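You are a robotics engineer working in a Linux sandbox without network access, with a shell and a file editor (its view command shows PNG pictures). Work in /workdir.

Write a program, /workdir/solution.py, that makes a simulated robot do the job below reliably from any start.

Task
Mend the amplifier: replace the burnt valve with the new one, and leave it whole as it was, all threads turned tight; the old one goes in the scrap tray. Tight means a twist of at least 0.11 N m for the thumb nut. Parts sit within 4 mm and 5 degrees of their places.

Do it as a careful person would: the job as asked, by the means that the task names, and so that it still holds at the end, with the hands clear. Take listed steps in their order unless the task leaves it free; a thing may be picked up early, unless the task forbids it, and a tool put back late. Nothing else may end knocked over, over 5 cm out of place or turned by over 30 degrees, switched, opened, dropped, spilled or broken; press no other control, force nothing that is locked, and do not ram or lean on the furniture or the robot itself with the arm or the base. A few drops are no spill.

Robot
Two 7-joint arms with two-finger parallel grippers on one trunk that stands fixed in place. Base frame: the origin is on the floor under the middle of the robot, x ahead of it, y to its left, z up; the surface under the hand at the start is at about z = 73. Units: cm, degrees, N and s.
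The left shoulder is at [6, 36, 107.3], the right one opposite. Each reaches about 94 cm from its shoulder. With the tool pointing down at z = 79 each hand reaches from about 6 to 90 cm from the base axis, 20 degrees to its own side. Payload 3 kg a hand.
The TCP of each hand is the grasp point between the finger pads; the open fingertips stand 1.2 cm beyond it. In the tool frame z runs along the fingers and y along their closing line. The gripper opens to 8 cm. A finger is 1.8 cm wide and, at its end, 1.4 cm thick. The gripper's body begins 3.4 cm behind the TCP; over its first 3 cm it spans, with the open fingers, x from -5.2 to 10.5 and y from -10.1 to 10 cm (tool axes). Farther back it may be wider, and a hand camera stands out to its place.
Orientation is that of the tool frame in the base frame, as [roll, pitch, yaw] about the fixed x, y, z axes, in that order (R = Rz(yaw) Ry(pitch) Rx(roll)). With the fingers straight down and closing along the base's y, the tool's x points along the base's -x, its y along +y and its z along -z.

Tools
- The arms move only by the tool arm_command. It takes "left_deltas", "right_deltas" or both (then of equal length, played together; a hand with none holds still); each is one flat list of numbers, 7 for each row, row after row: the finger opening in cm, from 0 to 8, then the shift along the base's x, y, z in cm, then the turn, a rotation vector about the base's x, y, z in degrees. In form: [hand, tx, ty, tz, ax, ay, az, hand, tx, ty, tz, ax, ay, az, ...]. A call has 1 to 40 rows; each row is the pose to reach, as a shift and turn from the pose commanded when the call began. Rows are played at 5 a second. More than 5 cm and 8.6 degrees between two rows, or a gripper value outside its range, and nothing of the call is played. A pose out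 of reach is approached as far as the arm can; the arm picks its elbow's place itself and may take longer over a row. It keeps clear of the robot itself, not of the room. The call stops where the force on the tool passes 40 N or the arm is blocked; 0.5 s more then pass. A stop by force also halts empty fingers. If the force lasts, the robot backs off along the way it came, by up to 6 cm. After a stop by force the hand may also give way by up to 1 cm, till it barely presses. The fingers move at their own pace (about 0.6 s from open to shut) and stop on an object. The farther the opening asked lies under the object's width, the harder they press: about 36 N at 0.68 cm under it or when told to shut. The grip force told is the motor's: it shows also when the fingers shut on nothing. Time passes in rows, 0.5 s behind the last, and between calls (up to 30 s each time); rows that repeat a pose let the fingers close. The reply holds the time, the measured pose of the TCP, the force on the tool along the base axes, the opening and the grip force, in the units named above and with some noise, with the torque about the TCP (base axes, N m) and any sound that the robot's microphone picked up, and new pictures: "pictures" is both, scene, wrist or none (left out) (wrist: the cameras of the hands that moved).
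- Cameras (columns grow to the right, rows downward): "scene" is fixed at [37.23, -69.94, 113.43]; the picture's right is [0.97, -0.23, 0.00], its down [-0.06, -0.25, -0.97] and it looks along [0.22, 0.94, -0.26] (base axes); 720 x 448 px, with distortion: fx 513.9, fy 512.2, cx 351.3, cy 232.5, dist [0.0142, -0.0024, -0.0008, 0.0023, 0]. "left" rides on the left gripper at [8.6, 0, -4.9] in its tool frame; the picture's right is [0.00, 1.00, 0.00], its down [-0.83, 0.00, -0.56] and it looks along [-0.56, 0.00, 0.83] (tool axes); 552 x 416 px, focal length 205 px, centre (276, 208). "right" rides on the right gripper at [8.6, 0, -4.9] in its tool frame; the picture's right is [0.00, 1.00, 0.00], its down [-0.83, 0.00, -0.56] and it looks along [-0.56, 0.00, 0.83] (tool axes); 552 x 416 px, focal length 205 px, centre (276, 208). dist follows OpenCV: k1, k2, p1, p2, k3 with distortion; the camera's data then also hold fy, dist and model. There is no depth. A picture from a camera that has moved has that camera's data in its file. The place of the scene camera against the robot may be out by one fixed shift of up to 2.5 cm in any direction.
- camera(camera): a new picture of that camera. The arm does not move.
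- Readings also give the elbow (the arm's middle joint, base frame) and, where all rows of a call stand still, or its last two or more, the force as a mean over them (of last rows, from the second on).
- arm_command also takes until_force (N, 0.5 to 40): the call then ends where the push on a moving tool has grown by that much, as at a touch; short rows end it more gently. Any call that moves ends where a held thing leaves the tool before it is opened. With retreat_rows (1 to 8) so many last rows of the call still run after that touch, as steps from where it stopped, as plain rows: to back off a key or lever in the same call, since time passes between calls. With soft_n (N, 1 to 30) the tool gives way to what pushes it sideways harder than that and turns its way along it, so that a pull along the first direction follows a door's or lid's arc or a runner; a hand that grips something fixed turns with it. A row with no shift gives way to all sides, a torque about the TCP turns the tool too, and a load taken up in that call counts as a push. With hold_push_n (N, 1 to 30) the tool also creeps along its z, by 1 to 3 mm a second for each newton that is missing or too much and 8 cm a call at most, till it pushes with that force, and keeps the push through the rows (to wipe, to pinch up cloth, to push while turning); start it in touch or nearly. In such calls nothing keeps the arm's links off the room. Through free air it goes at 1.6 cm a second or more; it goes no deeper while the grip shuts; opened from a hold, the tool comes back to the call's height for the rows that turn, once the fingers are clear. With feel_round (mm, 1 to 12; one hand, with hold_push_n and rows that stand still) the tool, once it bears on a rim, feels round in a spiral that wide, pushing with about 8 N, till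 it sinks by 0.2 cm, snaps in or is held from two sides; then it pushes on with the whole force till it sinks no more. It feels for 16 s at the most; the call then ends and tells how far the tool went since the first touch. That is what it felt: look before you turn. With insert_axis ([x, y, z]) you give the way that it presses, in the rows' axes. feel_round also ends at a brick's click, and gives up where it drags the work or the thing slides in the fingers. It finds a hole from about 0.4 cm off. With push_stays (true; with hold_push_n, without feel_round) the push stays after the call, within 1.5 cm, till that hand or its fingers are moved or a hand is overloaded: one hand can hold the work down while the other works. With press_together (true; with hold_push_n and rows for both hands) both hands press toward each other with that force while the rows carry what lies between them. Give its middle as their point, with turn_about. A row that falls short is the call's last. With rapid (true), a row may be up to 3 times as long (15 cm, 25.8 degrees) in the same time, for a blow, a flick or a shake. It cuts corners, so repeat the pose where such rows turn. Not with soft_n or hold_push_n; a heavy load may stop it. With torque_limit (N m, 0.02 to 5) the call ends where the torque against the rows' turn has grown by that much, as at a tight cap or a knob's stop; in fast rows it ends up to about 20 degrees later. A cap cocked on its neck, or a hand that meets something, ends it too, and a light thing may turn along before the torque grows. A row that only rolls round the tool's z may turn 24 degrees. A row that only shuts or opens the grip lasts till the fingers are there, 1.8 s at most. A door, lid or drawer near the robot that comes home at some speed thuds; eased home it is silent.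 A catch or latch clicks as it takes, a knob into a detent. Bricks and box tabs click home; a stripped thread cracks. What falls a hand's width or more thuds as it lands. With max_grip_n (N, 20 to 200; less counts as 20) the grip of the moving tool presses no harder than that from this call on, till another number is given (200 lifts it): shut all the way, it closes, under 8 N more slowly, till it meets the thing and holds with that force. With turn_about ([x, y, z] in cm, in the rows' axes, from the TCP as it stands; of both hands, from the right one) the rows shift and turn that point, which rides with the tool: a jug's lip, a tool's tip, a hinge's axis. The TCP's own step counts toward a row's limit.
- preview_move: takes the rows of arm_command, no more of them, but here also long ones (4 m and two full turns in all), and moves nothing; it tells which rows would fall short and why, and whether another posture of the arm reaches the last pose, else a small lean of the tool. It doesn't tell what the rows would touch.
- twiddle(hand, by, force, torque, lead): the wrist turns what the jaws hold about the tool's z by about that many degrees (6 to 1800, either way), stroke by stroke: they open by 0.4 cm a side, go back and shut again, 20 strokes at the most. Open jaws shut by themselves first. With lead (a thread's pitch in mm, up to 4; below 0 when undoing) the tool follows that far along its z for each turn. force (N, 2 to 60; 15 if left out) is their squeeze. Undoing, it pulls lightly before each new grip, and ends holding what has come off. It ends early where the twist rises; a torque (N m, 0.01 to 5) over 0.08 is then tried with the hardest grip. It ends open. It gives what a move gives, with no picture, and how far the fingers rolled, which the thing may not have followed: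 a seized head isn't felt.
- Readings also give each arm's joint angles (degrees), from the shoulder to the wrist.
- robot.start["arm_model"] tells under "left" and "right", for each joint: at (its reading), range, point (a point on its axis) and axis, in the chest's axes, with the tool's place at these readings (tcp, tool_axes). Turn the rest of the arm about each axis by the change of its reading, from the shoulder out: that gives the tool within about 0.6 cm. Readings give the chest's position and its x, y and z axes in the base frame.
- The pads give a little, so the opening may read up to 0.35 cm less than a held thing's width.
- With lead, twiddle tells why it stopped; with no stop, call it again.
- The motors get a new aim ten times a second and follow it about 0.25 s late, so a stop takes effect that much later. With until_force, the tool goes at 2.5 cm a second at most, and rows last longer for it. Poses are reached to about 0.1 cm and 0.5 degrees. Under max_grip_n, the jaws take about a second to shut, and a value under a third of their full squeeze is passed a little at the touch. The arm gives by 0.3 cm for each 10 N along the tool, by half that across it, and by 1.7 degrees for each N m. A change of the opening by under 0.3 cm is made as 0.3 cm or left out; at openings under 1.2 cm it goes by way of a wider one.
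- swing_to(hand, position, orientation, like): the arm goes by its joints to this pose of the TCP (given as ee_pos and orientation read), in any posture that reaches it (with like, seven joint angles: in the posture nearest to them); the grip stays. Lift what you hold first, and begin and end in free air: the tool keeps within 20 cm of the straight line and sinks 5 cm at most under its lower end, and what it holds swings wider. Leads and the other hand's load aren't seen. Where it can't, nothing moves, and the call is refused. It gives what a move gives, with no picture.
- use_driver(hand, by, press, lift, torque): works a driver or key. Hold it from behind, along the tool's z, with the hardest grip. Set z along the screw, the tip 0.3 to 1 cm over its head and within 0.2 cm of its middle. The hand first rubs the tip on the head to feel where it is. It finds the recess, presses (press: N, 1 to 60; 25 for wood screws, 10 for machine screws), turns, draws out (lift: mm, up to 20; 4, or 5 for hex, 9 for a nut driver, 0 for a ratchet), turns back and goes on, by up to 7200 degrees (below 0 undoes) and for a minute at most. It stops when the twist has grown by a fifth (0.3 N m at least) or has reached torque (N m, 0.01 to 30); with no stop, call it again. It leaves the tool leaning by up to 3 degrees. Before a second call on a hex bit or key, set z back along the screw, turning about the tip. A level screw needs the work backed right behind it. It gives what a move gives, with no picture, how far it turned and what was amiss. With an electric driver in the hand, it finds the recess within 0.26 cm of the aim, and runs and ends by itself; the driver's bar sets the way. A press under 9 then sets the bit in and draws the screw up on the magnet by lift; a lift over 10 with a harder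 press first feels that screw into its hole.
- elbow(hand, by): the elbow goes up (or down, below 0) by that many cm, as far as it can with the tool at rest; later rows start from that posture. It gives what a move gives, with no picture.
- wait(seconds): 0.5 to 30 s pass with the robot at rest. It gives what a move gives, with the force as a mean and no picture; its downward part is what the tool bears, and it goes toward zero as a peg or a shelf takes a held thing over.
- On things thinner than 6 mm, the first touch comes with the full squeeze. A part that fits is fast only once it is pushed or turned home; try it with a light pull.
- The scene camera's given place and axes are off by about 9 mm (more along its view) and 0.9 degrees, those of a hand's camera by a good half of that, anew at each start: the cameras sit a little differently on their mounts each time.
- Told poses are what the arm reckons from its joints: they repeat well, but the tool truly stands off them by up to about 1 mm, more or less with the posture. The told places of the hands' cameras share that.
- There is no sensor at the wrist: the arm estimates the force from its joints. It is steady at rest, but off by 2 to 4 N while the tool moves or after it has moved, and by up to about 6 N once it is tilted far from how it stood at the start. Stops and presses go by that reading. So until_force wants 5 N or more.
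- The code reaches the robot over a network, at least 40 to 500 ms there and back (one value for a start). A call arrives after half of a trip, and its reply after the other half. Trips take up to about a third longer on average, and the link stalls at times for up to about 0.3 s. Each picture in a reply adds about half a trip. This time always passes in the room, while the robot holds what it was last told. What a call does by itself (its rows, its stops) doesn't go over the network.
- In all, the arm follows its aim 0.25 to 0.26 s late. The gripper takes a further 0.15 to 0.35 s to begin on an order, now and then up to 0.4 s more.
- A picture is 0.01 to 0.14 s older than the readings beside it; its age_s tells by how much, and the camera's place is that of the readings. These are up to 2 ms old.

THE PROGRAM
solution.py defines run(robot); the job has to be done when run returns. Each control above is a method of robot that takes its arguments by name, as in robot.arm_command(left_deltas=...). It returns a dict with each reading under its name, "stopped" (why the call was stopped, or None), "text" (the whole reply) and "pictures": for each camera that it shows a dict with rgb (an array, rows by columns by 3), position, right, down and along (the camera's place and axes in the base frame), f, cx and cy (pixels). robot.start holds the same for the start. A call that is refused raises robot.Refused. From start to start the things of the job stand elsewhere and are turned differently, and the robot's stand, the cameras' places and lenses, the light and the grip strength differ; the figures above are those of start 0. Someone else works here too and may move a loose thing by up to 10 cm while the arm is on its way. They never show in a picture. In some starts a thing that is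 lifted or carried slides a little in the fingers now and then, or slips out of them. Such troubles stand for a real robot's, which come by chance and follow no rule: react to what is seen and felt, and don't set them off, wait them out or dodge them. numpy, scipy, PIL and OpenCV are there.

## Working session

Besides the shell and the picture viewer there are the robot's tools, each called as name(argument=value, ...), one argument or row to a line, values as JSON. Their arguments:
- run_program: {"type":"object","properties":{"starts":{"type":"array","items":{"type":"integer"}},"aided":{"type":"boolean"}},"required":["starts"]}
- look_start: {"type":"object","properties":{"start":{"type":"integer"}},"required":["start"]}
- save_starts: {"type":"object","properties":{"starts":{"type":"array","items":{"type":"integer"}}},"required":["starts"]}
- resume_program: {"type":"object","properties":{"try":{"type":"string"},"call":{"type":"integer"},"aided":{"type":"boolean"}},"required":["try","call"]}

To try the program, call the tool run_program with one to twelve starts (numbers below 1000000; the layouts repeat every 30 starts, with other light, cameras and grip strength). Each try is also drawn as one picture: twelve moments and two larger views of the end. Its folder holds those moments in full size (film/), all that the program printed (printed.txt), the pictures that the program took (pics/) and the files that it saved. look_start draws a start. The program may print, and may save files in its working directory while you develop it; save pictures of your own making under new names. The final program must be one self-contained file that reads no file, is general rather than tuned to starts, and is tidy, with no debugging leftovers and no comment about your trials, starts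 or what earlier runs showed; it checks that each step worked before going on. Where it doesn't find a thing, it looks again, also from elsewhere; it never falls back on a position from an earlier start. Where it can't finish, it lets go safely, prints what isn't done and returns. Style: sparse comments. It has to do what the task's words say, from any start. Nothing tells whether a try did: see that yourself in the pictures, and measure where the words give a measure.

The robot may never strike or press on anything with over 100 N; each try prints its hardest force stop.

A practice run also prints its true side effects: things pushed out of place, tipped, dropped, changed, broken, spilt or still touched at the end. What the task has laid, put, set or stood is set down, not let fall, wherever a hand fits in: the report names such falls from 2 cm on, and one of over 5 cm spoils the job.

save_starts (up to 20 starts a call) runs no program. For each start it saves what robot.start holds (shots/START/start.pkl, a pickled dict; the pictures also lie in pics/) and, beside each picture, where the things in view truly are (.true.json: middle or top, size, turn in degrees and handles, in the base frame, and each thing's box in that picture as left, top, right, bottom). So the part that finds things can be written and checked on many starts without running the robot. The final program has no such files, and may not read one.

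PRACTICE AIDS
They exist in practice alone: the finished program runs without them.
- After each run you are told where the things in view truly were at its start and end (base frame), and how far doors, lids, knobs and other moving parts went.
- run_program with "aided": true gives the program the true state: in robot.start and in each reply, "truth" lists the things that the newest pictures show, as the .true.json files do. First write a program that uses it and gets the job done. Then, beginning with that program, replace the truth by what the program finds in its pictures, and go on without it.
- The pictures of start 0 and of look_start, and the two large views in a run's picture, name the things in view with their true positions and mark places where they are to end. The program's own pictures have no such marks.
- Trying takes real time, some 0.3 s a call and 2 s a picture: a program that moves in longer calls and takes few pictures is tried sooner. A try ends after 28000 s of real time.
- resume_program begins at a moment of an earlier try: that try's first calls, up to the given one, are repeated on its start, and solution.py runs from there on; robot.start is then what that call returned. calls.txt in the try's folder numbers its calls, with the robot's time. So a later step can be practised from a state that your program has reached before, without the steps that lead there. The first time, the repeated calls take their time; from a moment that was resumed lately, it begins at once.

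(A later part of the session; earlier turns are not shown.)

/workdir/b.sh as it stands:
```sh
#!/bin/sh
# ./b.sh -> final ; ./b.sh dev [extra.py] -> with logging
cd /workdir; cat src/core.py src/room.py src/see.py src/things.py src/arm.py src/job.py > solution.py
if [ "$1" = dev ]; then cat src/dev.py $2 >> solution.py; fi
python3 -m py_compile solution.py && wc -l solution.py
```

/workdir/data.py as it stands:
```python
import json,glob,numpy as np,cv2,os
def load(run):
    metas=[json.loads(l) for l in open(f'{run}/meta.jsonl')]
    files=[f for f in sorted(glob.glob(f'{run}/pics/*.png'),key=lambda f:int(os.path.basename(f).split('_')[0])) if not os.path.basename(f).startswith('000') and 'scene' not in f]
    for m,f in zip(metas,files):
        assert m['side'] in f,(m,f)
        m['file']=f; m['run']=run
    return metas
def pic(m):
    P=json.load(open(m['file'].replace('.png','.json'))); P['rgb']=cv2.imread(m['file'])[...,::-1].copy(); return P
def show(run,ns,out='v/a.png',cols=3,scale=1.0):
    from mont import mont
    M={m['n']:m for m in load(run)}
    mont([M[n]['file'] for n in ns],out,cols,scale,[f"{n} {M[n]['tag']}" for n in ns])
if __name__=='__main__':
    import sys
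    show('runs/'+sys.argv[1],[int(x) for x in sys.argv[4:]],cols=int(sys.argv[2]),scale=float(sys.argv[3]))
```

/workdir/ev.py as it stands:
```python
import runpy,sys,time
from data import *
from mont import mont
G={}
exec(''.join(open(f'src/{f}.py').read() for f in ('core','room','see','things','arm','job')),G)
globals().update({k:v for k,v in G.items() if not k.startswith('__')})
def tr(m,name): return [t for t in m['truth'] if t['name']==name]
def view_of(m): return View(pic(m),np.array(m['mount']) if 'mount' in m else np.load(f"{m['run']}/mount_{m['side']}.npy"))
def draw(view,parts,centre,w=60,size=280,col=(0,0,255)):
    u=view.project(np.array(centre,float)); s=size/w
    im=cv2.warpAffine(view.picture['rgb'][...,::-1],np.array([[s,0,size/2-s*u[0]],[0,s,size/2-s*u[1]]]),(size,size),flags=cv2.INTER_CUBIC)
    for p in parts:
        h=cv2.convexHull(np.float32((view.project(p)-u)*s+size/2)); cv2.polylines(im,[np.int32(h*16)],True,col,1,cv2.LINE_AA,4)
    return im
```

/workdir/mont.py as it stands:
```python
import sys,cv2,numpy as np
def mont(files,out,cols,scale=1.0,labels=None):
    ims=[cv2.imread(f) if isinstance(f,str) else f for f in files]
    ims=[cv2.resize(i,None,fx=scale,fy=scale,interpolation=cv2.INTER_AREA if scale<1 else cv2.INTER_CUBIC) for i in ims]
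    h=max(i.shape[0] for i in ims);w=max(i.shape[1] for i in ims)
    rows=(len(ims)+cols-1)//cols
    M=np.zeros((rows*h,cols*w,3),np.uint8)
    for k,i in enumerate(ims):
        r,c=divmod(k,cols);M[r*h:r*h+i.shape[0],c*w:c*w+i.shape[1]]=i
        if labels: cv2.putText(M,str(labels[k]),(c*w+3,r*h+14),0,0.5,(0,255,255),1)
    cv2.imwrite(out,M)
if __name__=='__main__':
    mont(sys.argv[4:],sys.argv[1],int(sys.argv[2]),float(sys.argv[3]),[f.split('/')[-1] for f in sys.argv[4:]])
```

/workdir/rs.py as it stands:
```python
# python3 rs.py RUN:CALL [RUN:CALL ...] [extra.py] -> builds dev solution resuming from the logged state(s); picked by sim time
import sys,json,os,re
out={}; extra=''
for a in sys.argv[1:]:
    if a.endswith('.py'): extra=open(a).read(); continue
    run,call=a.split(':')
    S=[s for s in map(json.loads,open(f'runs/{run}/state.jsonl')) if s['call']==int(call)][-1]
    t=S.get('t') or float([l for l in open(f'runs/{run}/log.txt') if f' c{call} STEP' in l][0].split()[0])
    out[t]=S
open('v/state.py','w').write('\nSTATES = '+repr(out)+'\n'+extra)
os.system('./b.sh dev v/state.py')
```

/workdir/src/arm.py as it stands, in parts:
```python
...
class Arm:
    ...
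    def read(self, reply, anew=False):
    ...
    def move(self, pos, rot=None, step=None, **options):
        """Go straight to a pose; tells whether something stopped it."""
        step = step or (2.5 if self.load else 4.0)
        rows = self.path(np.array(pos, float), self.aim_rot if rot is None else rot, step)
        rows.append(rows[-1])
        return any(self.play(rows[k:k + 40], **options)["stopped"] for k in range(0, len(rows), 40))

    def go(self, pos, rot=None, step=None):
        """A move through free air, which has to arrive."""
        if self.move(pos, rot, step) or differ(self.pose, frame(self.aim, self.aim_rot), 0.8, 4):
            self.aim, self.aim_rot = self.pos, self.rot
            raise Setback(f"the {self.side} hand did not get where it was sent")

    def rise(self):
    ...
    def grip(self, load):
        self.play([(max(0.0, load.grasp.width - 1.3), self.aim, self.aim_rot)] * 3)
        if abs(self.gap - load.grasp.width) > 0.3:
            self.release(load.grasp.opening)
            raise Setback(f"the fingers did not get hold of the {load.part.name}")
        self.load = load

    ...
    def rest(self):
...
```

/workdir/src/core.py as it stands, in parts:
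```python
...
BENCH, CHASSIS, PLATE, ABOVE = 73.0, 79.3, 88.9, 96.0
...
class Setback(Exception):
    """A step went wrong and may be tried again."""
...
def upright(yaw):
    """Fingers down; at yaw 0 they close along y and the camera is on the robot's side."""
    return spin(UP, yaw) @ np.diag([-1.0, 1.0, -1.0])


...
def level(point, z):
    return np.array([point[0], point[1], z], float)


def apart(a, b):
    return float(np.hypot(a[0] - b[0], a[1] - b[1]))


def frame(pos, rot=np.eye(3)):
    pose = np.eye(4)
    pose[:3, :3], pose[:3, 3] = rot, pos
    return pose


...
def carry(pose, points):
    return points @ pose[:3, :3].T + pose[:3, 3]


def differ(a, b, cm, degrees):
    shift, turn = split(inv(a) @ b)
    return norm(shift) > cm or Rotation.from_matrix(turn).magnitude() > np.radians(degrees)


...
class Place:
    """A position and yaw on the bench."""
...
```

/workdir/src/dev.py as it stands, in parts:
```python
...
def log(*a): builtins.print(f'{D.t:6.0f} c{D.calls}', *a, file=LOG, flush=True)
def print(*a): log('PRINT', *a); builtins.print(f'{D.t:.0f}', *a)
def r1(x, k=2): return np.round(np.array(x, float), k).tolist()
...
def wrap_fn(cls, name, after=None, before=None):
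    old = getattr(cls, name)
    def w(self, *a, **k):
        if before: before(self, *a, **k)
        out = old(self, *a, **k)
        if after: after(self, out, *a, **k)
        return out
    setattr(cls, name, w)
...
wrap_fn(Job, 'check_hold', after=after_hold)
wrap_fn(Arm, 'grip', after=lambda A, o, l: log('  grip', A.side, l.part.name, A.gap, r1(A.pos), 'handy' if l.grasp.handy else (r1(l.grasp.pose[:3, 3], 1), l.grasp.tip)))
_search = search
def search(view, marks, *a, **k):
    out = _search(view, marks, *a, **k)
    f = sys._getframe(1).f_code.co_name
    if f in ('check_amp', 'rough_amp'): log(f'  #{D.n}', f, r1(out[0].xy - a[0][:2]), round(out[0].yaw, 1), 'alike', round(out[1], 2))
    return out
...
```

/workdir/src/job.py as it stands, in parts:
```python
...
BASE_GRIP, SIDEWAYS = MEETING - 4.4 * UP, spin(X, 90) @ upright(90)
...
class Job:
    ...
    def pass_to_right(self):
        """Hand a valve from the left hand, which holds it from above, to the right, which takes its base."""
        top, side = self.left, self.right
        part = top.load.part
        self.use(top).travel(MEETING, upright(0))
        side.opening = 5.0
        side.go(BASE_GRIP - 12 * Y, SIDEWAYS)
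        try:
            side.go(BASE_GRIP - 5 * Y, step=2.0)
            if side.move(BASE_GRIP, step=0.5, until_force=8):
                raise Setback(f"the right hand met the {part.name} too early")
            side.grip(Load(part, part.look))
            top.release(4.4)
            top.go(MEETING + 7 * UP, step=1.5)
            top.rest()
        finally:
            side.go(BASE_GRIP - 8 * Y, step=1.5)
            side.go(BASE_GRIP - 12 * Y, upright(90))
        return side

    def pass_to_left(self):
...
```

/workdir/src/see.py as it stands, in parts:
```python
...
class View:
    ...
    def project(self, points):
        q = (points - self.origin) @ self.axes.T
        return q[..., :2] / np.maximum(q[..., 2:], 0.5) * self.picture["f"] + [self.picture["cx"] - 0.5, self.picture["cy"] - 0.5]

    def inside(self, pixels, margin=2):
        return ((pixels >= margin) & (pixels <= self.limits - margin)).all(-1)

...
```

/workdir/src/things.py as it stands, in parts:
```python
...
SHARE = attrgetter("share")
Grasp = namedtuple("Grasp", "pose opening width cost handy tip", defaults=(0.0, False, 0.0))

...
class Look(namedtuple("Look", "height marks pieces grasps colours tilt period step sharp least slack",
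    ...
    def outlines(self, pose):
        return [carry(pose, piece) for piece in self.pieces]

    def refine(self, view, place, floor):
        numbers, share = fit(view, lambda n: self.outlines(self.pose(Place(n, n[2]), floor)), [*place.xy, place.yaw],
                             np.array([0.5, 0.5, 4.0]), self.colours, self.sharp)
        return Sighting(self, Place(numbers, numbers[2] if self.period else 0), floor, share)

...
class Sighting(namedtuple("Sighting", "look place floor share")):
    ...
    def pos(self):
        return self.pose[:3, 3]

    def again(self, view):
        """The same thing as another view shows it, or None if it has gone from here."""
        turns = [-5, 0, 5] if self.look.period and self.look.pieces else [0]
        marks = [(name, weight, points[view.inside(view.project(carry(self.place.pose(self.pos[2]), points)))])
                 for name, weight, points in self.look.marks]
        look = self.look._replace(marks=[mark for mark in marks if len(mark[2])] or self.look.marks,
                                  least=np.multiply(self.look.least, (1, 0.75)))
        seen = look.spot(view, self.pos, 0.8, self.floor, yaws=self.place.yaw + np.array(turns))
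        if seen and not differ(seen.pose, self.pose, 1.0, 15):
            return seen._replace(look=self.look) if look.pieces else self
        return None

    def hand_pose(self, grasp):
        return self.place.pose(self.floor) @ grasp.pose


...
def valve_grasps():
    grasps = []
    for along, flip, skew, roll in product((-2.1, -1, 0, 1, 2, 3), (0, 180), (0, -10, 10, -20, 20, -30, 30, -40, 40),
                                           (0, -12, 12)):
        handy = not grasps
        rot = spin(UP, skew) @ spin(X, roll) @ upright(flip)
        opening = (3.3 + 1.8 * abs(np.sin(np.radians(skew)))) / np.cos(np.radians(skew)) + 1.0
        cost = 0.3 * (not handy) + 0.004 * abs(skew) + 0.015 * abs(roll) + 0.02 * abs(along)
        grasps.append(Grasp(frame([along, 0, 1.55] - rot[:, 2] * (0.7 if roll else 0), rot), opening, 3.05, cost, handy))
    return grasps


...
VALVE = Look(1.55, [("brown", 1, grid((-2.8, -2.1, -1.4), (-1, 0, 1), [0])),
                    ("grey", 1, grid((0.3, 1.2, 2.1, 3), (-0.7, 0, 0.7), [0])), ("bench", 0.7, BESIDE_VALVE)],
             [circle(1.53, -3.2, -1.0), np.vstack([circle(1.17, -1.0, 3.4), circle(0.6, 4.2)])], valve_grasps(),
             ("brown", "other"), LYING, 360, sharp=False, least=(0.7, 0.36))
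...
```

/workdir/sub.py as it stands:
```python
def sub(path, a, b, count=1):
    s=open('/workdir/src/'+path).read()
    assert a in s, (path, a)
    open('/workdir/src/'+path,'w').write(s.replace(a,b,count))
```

View /workdir/v/a.png

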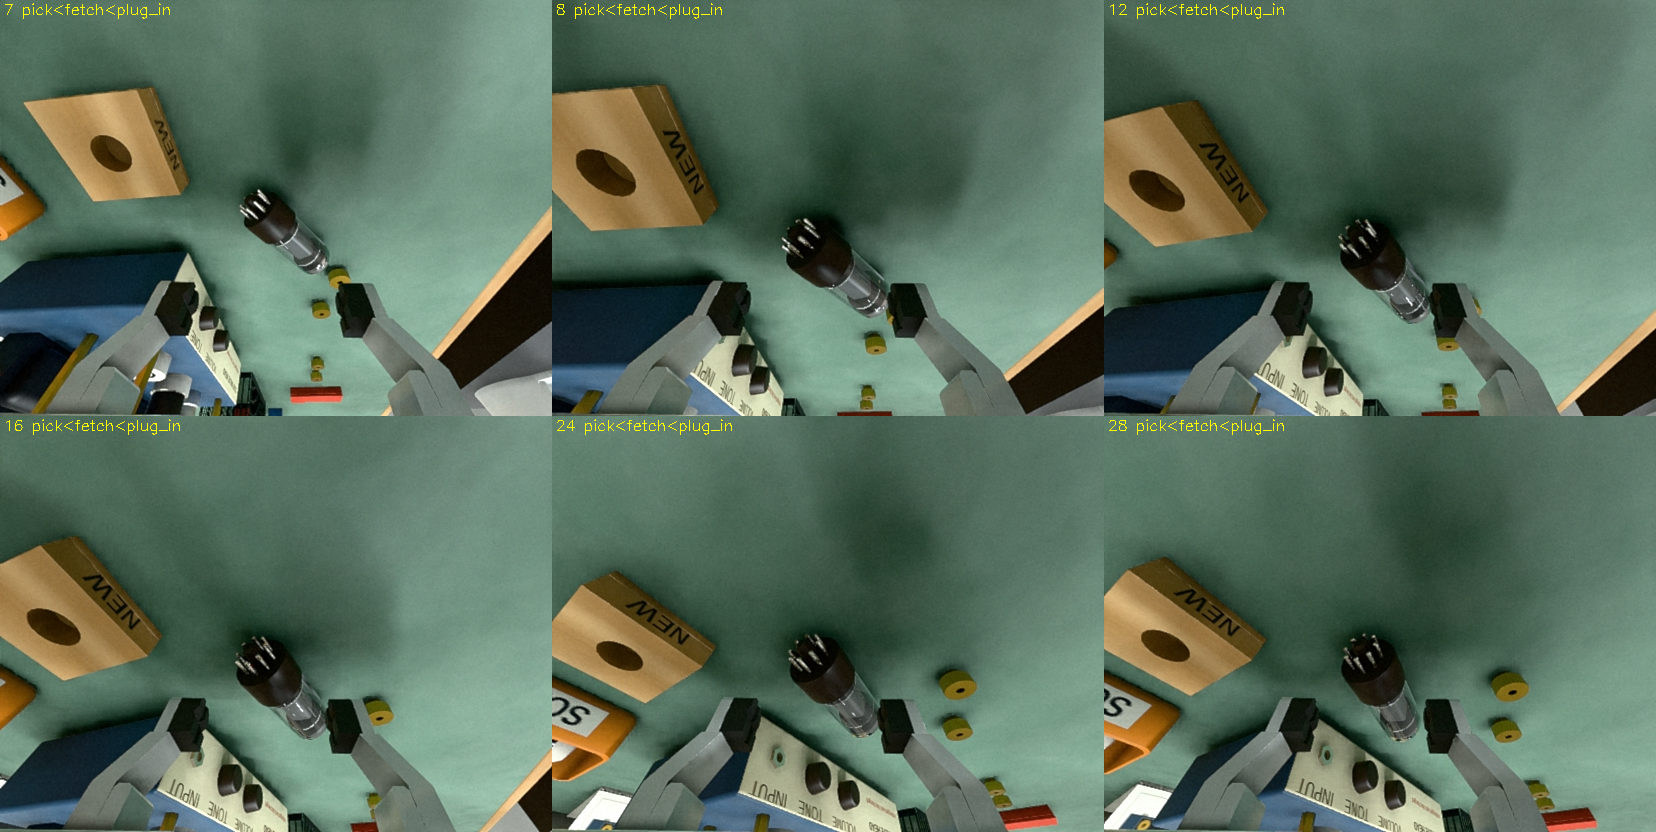

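```bash
cd /workdir && cat > t20.py <<'E'
from ev import *
M={m['n']:m for m in load('runs/019_start0')}
ims=[]
for n in (7,8,12,20):
    m=M[n]; v=view_of(m); p=M[n-1] if n!=7 else M[6]
    c=np.array([t for t in tr(m,'valve') if t['tilt']>10][0]['centre'])
    yaw={7:125,8:125,12:107.5,20:92.5}[n]
    pl,a=search(v,VALVE.marks,level(c,74.55),0.8,0.8,yaw+np.array([-5,0,5]))
    s=VALVE.refine(v,pl,BENCH); s0=VALVE.refine(v,Place(c,yaw),BENCH)
    print(n,(pl.xy-c[:2]).round(2),pl.yaw,round(a,2),(s.pos-c).round(2),round(s.share,2),(s0.pos-c).round(2),round(s0.share,2))
    a=draw(v,VALVE.outlines(s.pose),c,160,400)
    keep=v.picture['rgb']
    v.picture['rgb']=np.uint8(255*np.dstack([v.classes['brown'],v.classes['bench'],v.classes['grey']]))
    ims.append(np.vstack([a,draw(v,VALVE.outlines(s0.pose),c,160,400,(255,255,255))]))
cv2.imwrite('v/a.png',np.hstack(ims))
E
python3 t20.py
```

```text
7 [-0.45  0.58] 121.2 0.97 [-0.18  0.21  0.05] 0.54 [-0.09  0.06  0.05] 0.54
8 [-0.51  0.99] 128.2 0.98 [-0.66  1.36  0.05] 0.33 [-0.03  0.2   0.05] 0.39
12 [-0.19  0.8 ] 103.9 0.98 [0.04 0.1  0.05] 0.46 [0.06 0.06 0.05] 0.49
20 [0.45 1.12] 95.7 0.98 [0.14 0.29 0.05] 0.43 [0.14 0.23 0.05] 0.48
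```

View /workdir/v/a.png

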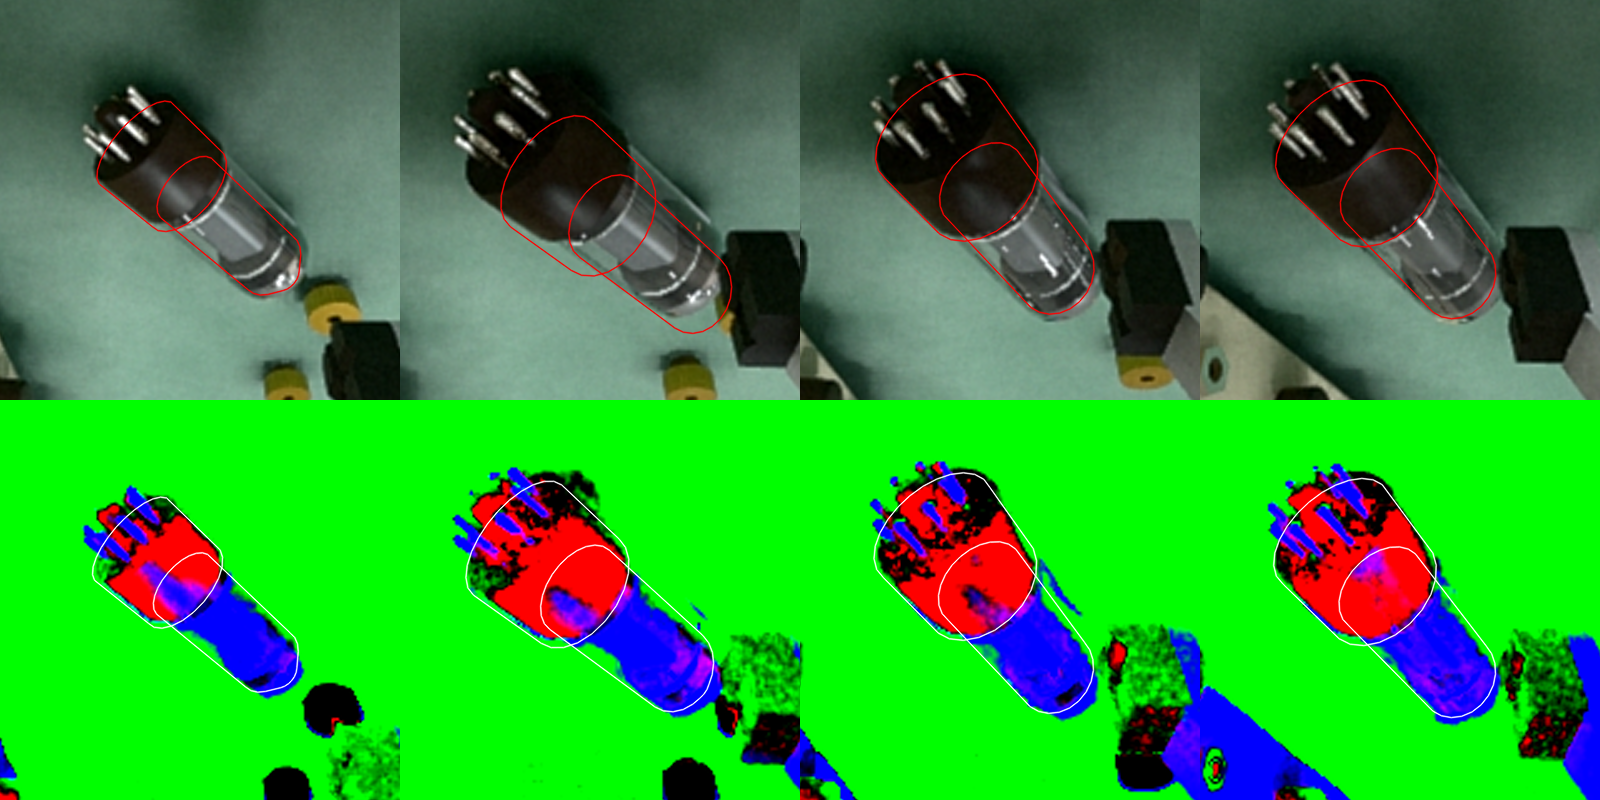

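```bash
cd /workdir && python3 - <<'E'
import re
s=open('src/things.py').read()
a=s.index('    def again(self, view):'); b=s.index('    def hand_pose(self, grasp):')
s=s[:a]+'''    def again(self, view):
        """The same thing as another view shows it, or None if it has gone from here."""
        look, here = self.look, self.place.pose(self.pos[2])
        marks = [(name, weight, points[view.inside(view.project(carry(here, points)))])
                 for name, weight, points in look.marks]
        place, alike = search(view, [mark for mark in marks if len(mark[2])] or look.marks, self.pos, 0.8, look.step,
                              self.place.yaw + np.array([-5, 0, 5] if look.period and look.pieces else [0]))
        if alike < look.least[0]:
            return None
        if not look.pieces:
            return self if apart(place.xy, self.pos) < 0.8 else None
        seen = max((look.refine(view, start, self.floor) for start in (place, self.place)), key=SHARE)
        return seen if seen.share > 0.75 * look.least[1] and not differ(seen.pose, self.pose, 1.0, 15) else None

'''+s[b:]
open('src/things.py','w').write(s)
from sub import sub
sub('things.py','''Grasp = namedtuple("Grasp", "pose opening width cost handy tip", defaults=(0.0, False, 0.0))''',
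'''Grasp = namedtuple("Grasp", "pose opening width cost handy tip askew", defaults=(0.0, False, 0.0, 0.0))''')
sub('things.py','''        opening = (3.3 + 1.8 * abs(np.sin(np.radians(skew)))) / np.cos(np.radians(skew)) + 1.0
        cost = 0.3 * (not handy) + 0.004 * abs(skew) + 0.015 * abs(roll) + 0.02 * abs(along)
        grasps.append(Grasp(frame([along, 0, 1.55] - rot[:, 2] * (0.7 if roll else 0), rot), opening, 3.05, cost, handy))''',
'''        askew = (3.3 + 1.8 * abs(np.sin(np.radians(skew)))) / np.cos(np.radians(skew)) - 3.3
        cost = 0.3 * (not handy) + 0.004 * abs(skew) + 0.015 * abs(roll) + 0.02 * abs(along)
        pose = frame([along, 0, 1.55] - rot[:, 2] * (0.7 if roll else 0), rot)
        grasps.append(Grasp(pose, 4.3 + askew, 3.05, cost, handy, askew=askew))''')
sub('arm.py','''        if abs(self.gap - load.grasp.width) > 0.3:''','''        if not -0.3 < self.gap - load.grasp.width < 0.3 + load.grasp.askew:''')
sub('dev.py','''wrap_fn(Arm, 'grip', after''','''wrap_fn(Arm, 'release', before=lambda A, o: sys._getframe(2).f_code.co_name == 'grip' and log('  bad grip', A.gap))
wrap_fn(Arm, 'grip', after''')
E
python3 rs.py 018_start0:208; grep -n "STEP" runs/019_start0/log.txt; head -3 runs/019_start0/calls.txt; tail -2 runs/019_start0/calls.txt; cut -c1-60 runs/019_start0/state.jsonl | head -4
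```

```text
1432 solution.py
1:   484 c208 STEP 8 burnt valve
9:   550 c239 STEP 9 new valve
42:   737 c350 STEP 10
1 3.3 s arm_command
2 5.0 s arm_command
3 5.1 s camera
354 745.4 s arm_command
355 748.6 s arm_command
{"call": 208, "t": 483.9, "step": 8, "socket": null, "arms":
{"call": 239, "t": 549.7, "step": 9, "socket": -4.6, "arms":
{"call": 258, "t": 582.6, "step": 9, "socket": -4.6, "arms":
{"call": 277, "t": 614.8, "step": 9, "socket": -4.6, "arms":
```

resume_program(
  try="018_start0",
  call=208,
  aided=true,
)

```text
start 0: the program ran to its end; ended at 885 s after 208 calls; force stops 0; side effects: none; picture: runs/020_start0/film.png
truly, at the start (base frame, cm): valve cage middle [58.6, 9.0, 85.5], turned -90.0 degrees; valve middle [58.6, 10.2, 83.3], turned -90.0 degrees; valve middle [45.6, -5.2, 74.5], turned 46.0 degrees; thumb nut middle [55.8, 17.8, 89.5], turned -90.0 degrees; thumb nut middle [61.4, 17.8, 89.5], turned -90.0 degrees; thumb nut middle [55.8, 0.2, 89.5], turned -90.0 degrees; thumb nut middle [61.4, 0.2, 89.5], turned -90.0 degrees; burnt valve middle [58.6, 4.4, 83.3], turned -90.0 degrees; scrap top [68.3, -14.0, 73.4], turned -90.0 degrees; scrap tray middle [68.3, -14.0, 74.6], turned -90.0 degrees; valve holder middle [55.3, -12.5, 73.9], turned -90.0 degrees; tailpiece middle [71.3, -28.0, 73.7], turned -93.0 degrees; covered pickup middle [56.8, -27.3, 74.2], turned -94.0 degrees; valve amp middle [61.1, 9.0, 81.4], turned -90.0 degrees; guitar bridge middle [70.8, -34.5, 73.6], turned -86.0 degrees; open-coil pickup middle [56.8, -34.5, 74.2], turned -87.0 degrees
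truly, at the end (base frame, cm): valve damper middle [42.5, 38.9, 73.7], turned 0.0 degrees; valve cage middle [57.7, 38.0, 79.3], turned -90.0 degrees; valve middle [58.6, 10.2, 83.3], turned -90.0 degrees; valve middle [41.5, -5.0, 74.5], turned 88.0 degrees; thumb nut middle [42.5, 22.7, 73.6], turned 169.0 degrees; thumb nut middle [42.6, 28.2, 73.6], turned 146.0 degrees; thumb nut middle [41.0, 1.5, 73.6], turned 151.0 degrees; thumb nut middle [42.5, 7.1, 73.6], turned 98.0 degrees; burnt valve middle [68.1, -13.9, 74.9], turned 1.0 degrees; scrap top [68.3, -14.0, 73.4], turned -90.0 degrees; saddle box middle [52.1, 55.0, 73.8], turned -94.0 degrees; open-coil pickup middle [56.8, -34.5, 74.2], turned -87.0 degrees; jack box middle [59.7, 54.8, 73.9], turned -87.0 degrees; pick tin middle [52.3, 64.5, 73.8], turned -85.0 degrees; covered pickup middle [56.8, -27.3, 74.2], turned -94.0 degrees; guitar body middle [65.7, -63.0, 77.0], turned -90.0 degrees
truly, parts that move: brown parts box right side turns from 90 (shut) to 0 (open) degrees: 0 at the start, 0 to 0 on the way, 0 at the end
631 Setback: the right hand did not get where it was sent
641 Setback: the left hand did not get where it was sent
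731 Setback: the right hand did not get where it was sent
740 Setback: the left hand did not get where it was sent
830 Setback: the right hand did not get where it was sent
840 Setback: the left hand did not get where it was sent
885 Not done: plug the new valve in; put the damper back; put the cage back; turn a thumb nut tight; turn a thumb nut tight; turn a thumb nut tight; turn a thumb nut tight
```

```bash
cd /workdir; tail -n +9 runs/020_start0/log.txt | cut -c1-190
```

```text
   550 c239 STEP 9 new valve
   556 c242   #5 check_amp [-0.02, 0.0] -0.3 alike 0.76
   563 c245   #6 find right VALVE [45.51, -5.26, 74.55] yaw 124.7 share 0.59 | err [-0.09, -0.06] z 74.5 yaw 46.0 tilt 92
   563 c246    preview every row is in reach ['every row is in reach', 'pictures', 'stopped', 'text', 'truth']
   568 c249   #7 again VALVE [45.55, -5.17, 74.55] yaw 125.8 share 0.53 | err [-0.05, 0.03] z 74.5 yaw 46.0 tilt 92
   570 c251   #8 again VALVE [45.5, -4.64, 74.55] yaw 127.6 share 0.42 | err [-0.1, 0.56] z 74.5 yaw 46.0 tilt 92
   574 c253   grip right new valve 3.54 [46.76, -6.82, 74.57] ([-2.1, 0.0, 1.6], 0.0)
   581 c258    preview every row is in reach 
   581 c258   #9 berth [41.6, -5.1] 0.0
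   589 c261    stop right [39.52, -5.08, 74.51] the force on the tool changed by as much as was asked; the commanded p
   596 c266   #10 find right VALVE [42.28, -5.01, 74.55] yaw 341.2 share 0.61 | err [0.08, -0.11] z 74.6 yaw 68.0 tilt 92
   600 c270   #11 again VALVE [42.33, -5.11, 74.55] yaw 341.5 share 0.59 | err [0.13, -0.21] z 74.6 yaw 68.0 tilt 92
   601 c272   #12 again VALVE [42.51, -5.2, 74.55] yaw 340.3 share 0.56 | err [0.31, -0.3] z 74.6 yaw 68.0 tilt 92
   605 c274   grip right new valve 3.08 [40.23, -4.46, 74.56] handy
   626 c283   grip left new valve 2.88 [44.97, -0.06, 102.03] ([0.0, 0.0, 6.6], 0.0)
   631 c286 PRINT Setback: the right hand did not get where it was sent
   640 c290     swing_to {'hand': 'right', 'position': [np.float64(45.0), np.float64(-46.0), np.float64(108.0)], 'orientation': [180, 0, 180], 'like': [10, 0, 0, 110, 0, 70, 10]}
   641 c291 PRINT Setback: the left hand did not get where it was sent
   657 c298   grip right new valve 3.08 [44.95, -0.08, 97.6] handy
   671 c306   #13 berth [41.6, -5.1] 0.0
   678 c309    stop right [39.46, -5.13, 74.64] the force on the tool changed by as much as was asked; the commanded p
   689 c315   #14 check_amp [-0.04, 0.0] -0.3 alike 0.77
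   696 c318   #15 find right VALVE [41.58, -5.21, 74.55] yaw 1.6 share 0.64 | err [0.08, -0.11] z 74.5 yaw 87.0 tilt 92
   699 c322   #16 again VALVE [41.65, -5.21, 74.55] yaw -0.1 share 0.60 | err [0.15, -0.11] z 74.5 yaw 87.0 tilt 92
   701 c324   #17 again VALVE [41.76, -5.27, 74.55] yaw -0.5 share 0.50 | err [0.26, -0.17] z 74.5 yaw 87.0 tilt 92
   705 c326   grip right new valve 3.1 [39.55, -5.21, 74.59] handy
   725 c335   grip left new valve 2.85 [44.9, -0.02, 102.04] ([0.0, 0.0, 6.6], 0.0)
   731 c338 PRINT Setback: the right hand did not get where it was sent
   740 c342 PRINT Setback: the left hand did not get where it was sent
   756 c349   grip right new valve 3.08 [45.0, -0.05, 97.59] handy
   770 c357   #18 berth [41.6, -5.1] 0.0
   778 c360    stop right [39.49, -5.08, 74.57] the force on the tool changed by as much as was asked; the commanded p
   788 c366   #19 check_amp [0.0, 0.0] -0.2 alike 0.76
   794 c369   #20 find right VALVE [41.71, -5.18, 74.55] yaw 1.5 share 0.62 | err [0.21, -0.18] z 74.5 yaw 87.0 tilt 92
   798 c373   #21 again VALVE [41.7, -5.21, 74.55] yaw 0.0 share 0.59 | err [0.2, -0.21] z 74.5 yaw 87.0 tilt 92
   799 c375   #22 again VALVE [41.83, -5.29, 74.55] yaw 0.4 share 0.51 | err [0.33, -0.29] z 74.5 yaw 87.0 tilt 92
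   803 c377   grip right new valve 3.1 [39.6, -5.22, 74.51] handy
   824 c386   grip left new valve 2.88 [44.96, -0.06, 101.95] ([0.0, 0.0, 6.6], 0.0)
   830 c389 PRINT Setback: the right hand did not get where it was sent
   839 c393     swing_to {'hand': 'right', 'position': [np.float64(45.0), np.float64(-46.0), np.float64(108.0)], 'orientation': [180, 0, 180], 'like': [10, 0, 0, 110, 0, 70, 10]}
   840 c394 PRINT Setback: the left hand did not get where it was sent
   840 c394 STEP 10
   856 c401   grip right new valve 3.1 [44.96, 0.04, 97.61] handy
   870 c409   #23 berth [41.6, -5.1] 0.0
   877 c412    stop right [39.45, -5.05, 74.44] the force on the tool changed by as much as was asked; the commanded p
   885 c416 PRINT Not done: plug the new valve in; put the damper back; put the cage back; turn a thumb nut tight; turn a thumb nut tight; turn a thumb nut tight; turn a thumb nut tight
   885 c416 END cpu 8
```

```bash
cd /workdir && sed -n 166,182p src/aided.py | cut -c1-220; sed -n 283,292p runs/020_start0/calls.txt; ls runs/020_start0/film
```

```text
        H = np.array([45, 0, 102.]); side = spin(X, 90) @ upright(90); v = H - 4.4 * UP
        S.travel(v - 12 * Y, upright(90)); S.go(v - 6 * Y, side); S.go(v); s.look(S, 'side_held', 'valve')
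        A.travel(H + 7 * UP, upright(0), 4.6); s.look(A, 'top7', 'valve'); A.go(H + 3.8 * UP); s.look(A, 'top4')
        log('down', A.touch(H[2], step=0.5), A.grip(2.9), A.gap); S.release(4.6); S.go(v - 5 * Y, step=1.5); s.look(S, 'side5'); S.go(v - 12 * Y); s.look(S, 'side12'); s.look(A, 'new_held', 'valve'); S.rest()
        b = s.amp.at(0, -4.6); A.go(level(b, 100), upright(-90)); s.look(A, 'socket', 'valve'); A.go(level(b, 89), step=1.5); s.look(A, 'socket2', 'valve')
        A.go(level(b, 87.5)); z = A.touch(85.3); log('touch', z, A.force)
        r = A.move(level(A.aim, 84.6), step=0.15, until_force=28); log('press', A.pos, A.force, r['stopped'], [l for l in r['text'].split('\n') if 'heard' in l])
        A.move(A.pos); A.release(4.4); A.go(level(b, 96), step=1.5); s.look(A, 'new_done', 'valve')
    def run(s):
        s.nuts = {}
        K = {s.R: [(-2.8, -8.8), (2.8, -8.8)], s.L: [(-2.8, 8.8), (2.8, 8.8)]}
        s.L.rest()
        for A in (s.R, s.L):
            s.calibrate(A)
            for k in K[A]: s.nut_off(A, k)
            if A is s.R: A.rest()
        s.cage_off(); s.damper_off(); s.burnt(); s.new(); s.damper_on(); s.cage_on()
283 625.5 s arm_command
284 626.7 s arm_command
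285 628.6 s arm_command
286 631.4 s arm_command
287 635.0 s wait
288 636.3 s arm_command
289 639.5 s arm_command
290 640.5 s swing_to
291 641.4 s arm_command
292 645.0 s wait
00_482s.png
01_510s.png
02_537s.png
03_567s.png
04_598s.png
05_631s.png
06_701s.png
07_739s.png
08_779s.png
09_822s.png
10_867s.png
11_885s.png
```

View /workdir/runs/020_start0/film.png

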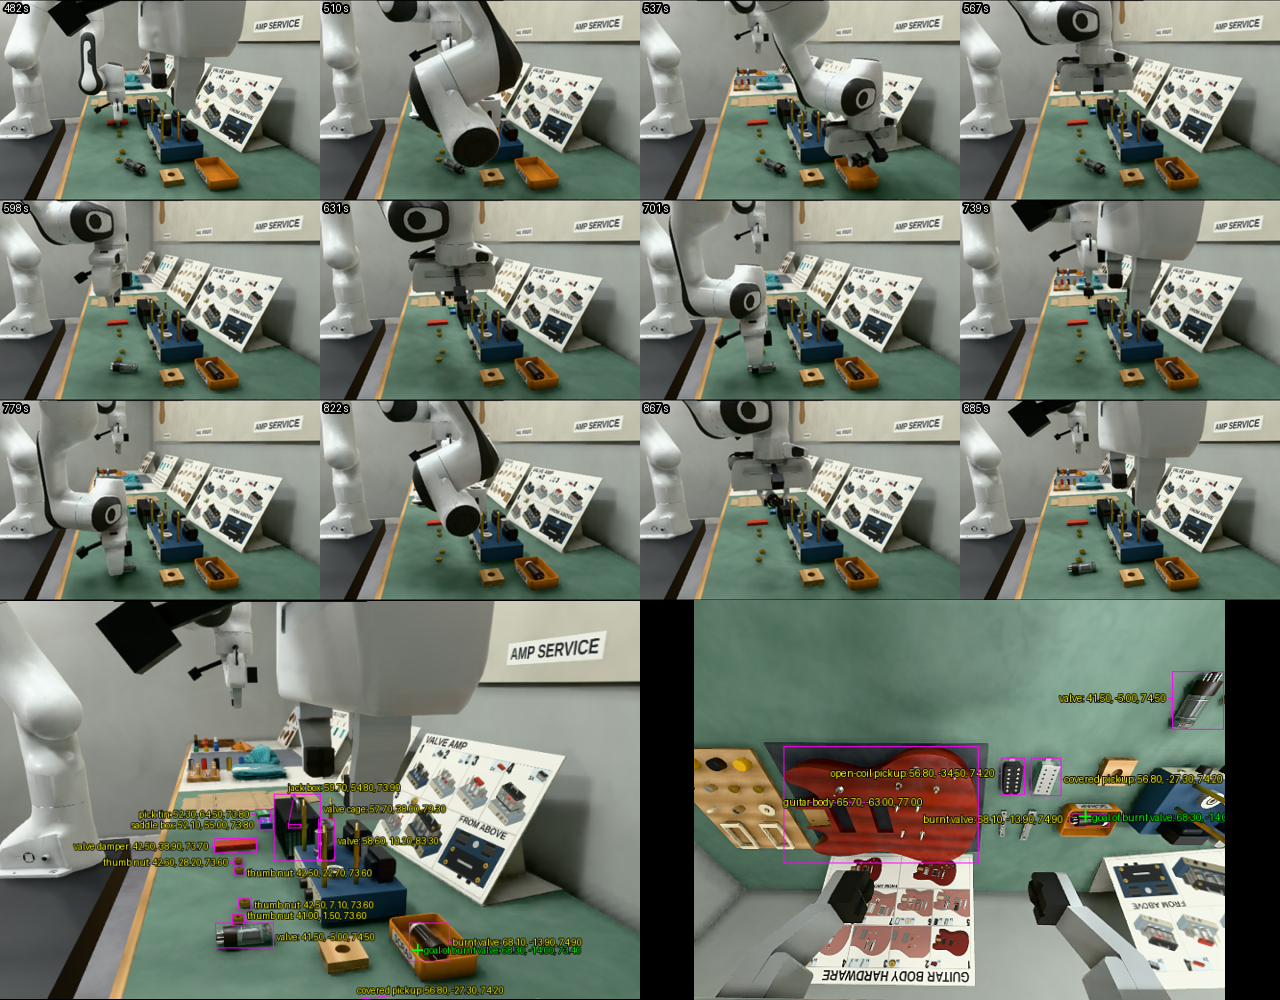

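```bash
cd /workdir && cat > e.py <<'E'
from sub import sub
sub('arm.py','''        if self.move(pos, rot, step) or differ(self.pose, frame(self.aim, self.aim_rot), 0.8, 4):
            self.aim, self.aim_rot = self.pos, self.rot
            raise Setback(f"the {self.side} hand did not get where it was sent")
''','''        rot = self.aim_rot if rot is None else rot
        for slack in ((0.4, 1.6), (0.8, 4)):
            if self.move(pos, rot, step):
                break
            if not differ(self.pose, frame(pos, rot), *slack):
                return
            self.aim, self.aim_rot = self.pos, self.rot
        raise Setback(f"the {self.side} hand did not get where it was sent")
''')
sub('job.py','''        finally:
            side.go(BASE_GRIP - 8 * Y, step=1.5)
            side.go(BASE_GRIP - 12 * Y, upright(90))
        return side
''','''        finally:
            self.part_hands()
        return side
''')
sub('job.py','''            side.go(BASE_GRIP - 8 * Y, step=1.5)
            side.go(BASE_GRIP - 12 * Y, upright(90))
        side.rest()
''','''            self.part_hands()
        side.rest()

    def part_hands(self):
        self.right.go(BASE_GRIP - 9 * Y, step=1.5)
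        self.right.go(BASE_GRIP - 28 * Y, upright(90))
''')
sub('dev.py','''wrap_fn(Arm, 'release', before''','''def after_move(A, o, *a, **k):
    if not o and differ(A.pose, frame(A.aim, A.aim_rot), 0.3, 1.2): log('   resid', A.side, r1(A.pos - A.aim), r1(Rotation.from_matrix(A.rot @ A.aim_rot.T).as_rotvec(degrees=True), 1), r1(A.aim, 0), 'q7', A.roll)
wrap_fn(Arm, 'move', after=after_move)
wrap_fn(Arm, 'release', before''')
E
python3 e.py; python3 rs.py 018_start0:208
```

```text
1442 solution.py
```

resume_program(
  try="018_start0",
  call=208,
  aided=true,
)

```text
start 0: the program ran to its end; ended at 1746 s after 633 calls; force stops 0; side effects: none; picture: runs/021_start0/film.png
truly, at the start (base frame, cm): valve cage middle [58.6, 9.0, 85.5], turned -90.0 degrees; valve middle [58.6, 10.2, 83.3], turned -90.0 degrees; valve middle [45.6, -5.2, 74.5], turned 46.0 degrees; thumb nut middle [55.8, 17.8, 89.5], turned -90.0 degrees; thumb nut middle [61.4, 17.8, 89.5], turned -90.0 degrees; thumb nut middle [55.8, 0.2, 89.5], turned -90.0 degrees; thumb nut middle [61.4, 0.2, 89.5], turned -90.0 degrees; burnt valve middle [58.6, 4.4, 83.3], turned -90.0 degrees; scrap top [68.3, -14.0, 73.4], turned -90.0 degrees; scrap tray middle [68.3, -14.0, 74.6], turned -90.0 degrees; valve holder middle [55.3, -12.5, 73.9], turned -90.0 degrees; tailpiece middle [71.3, -28.0, 73.7], turned -93.0 degrees; covered pickup middle [56.8, -27.3, 74.2], turned -94.0 degrees; valve amp middle [61.1, 9.0, 81.4], turned -90.0 degrees; guitar bridge middle [70.8, -34.5, 73.6], turned -86.0 degrees; open-coil pickup middle [56.8, -34.5, 74.2], turned -87.0 degrees
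truly, at the end (base frame, cm): valve cage middle [58.6, 9.0, 85.5], turned -90.0 degrees; valve middle [58.4, 4.4, 83.3], turned -171.0 degrees; thumb nut middle [55.6, 17.8, 89.5], turned -95.0 degrees; thumb nut middle [61.2, 17.8, 89.5], turned -121.0 degrees; thumb nut middle [55.6, 0.2, 89.5], turned -107.0 degrees; thumb nut middle [41.2, 7.0, 73.6], turned 102.0 degrees; burnt valve middle [68.6, -14.0, 74.9], turned 0.0 degrees; scrap top [68.2, -14.0, 73.4], turned -90.0 degrees; saddle box middle [52.1, 55.0, 73.8], turned -94.0 degrees; open-coil pickup middle [56.8, -34.5, 74.2], turned -87.0 degrees; jack box middle [59.7, 54.8, 73.9], turned -87.0 degrees; pick tin middle [52.3, 64.5, 73.8], turned -85.0 degrees; covered pickup middle [56.8, -27.3, 74.2], turned -94.0 degrees; guitar body middle [65.7, -63.0, 77.0], turned -90.0 degrees; pin box middle [59.9, 64.2, 73.8], turned -96.0 degrees; guitar bridge middle [70.8, -34.5, 73.6], turned -86.0 degrees
truly, parts that move: brown parts box right side turns from 90 (shut) to 0 (open) degrees: 0 at the start, 0 to 0 on the way, 0 at the end; brown parts box right back ear turns from 90 (shut) to 0 (open) degrees: 0 at the start, 0 to 0 on the way, 0 at the end
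706 Setback: the valve cage is no longer where it was seen
882 Setback: a thumb nut has not run down its stud
1105 Setback: a thumb nut has not run down its stud
1242 Setback: a thumb nut has slid in the fingers
1425 Setback: a thumb nut has slid in the fingers
1484 Setback: a thumb nut has slid in the fingers
1542 Setback: a thumb nut has slid in the fingers
1601 Setback: a thumb nut has slid in the fingers
1660 Setback: a thumb nut has slid in the fingers
1720 Setback: a thumb nut has slid in the fingers
1746 Not done: turn a thumb nut tight
```

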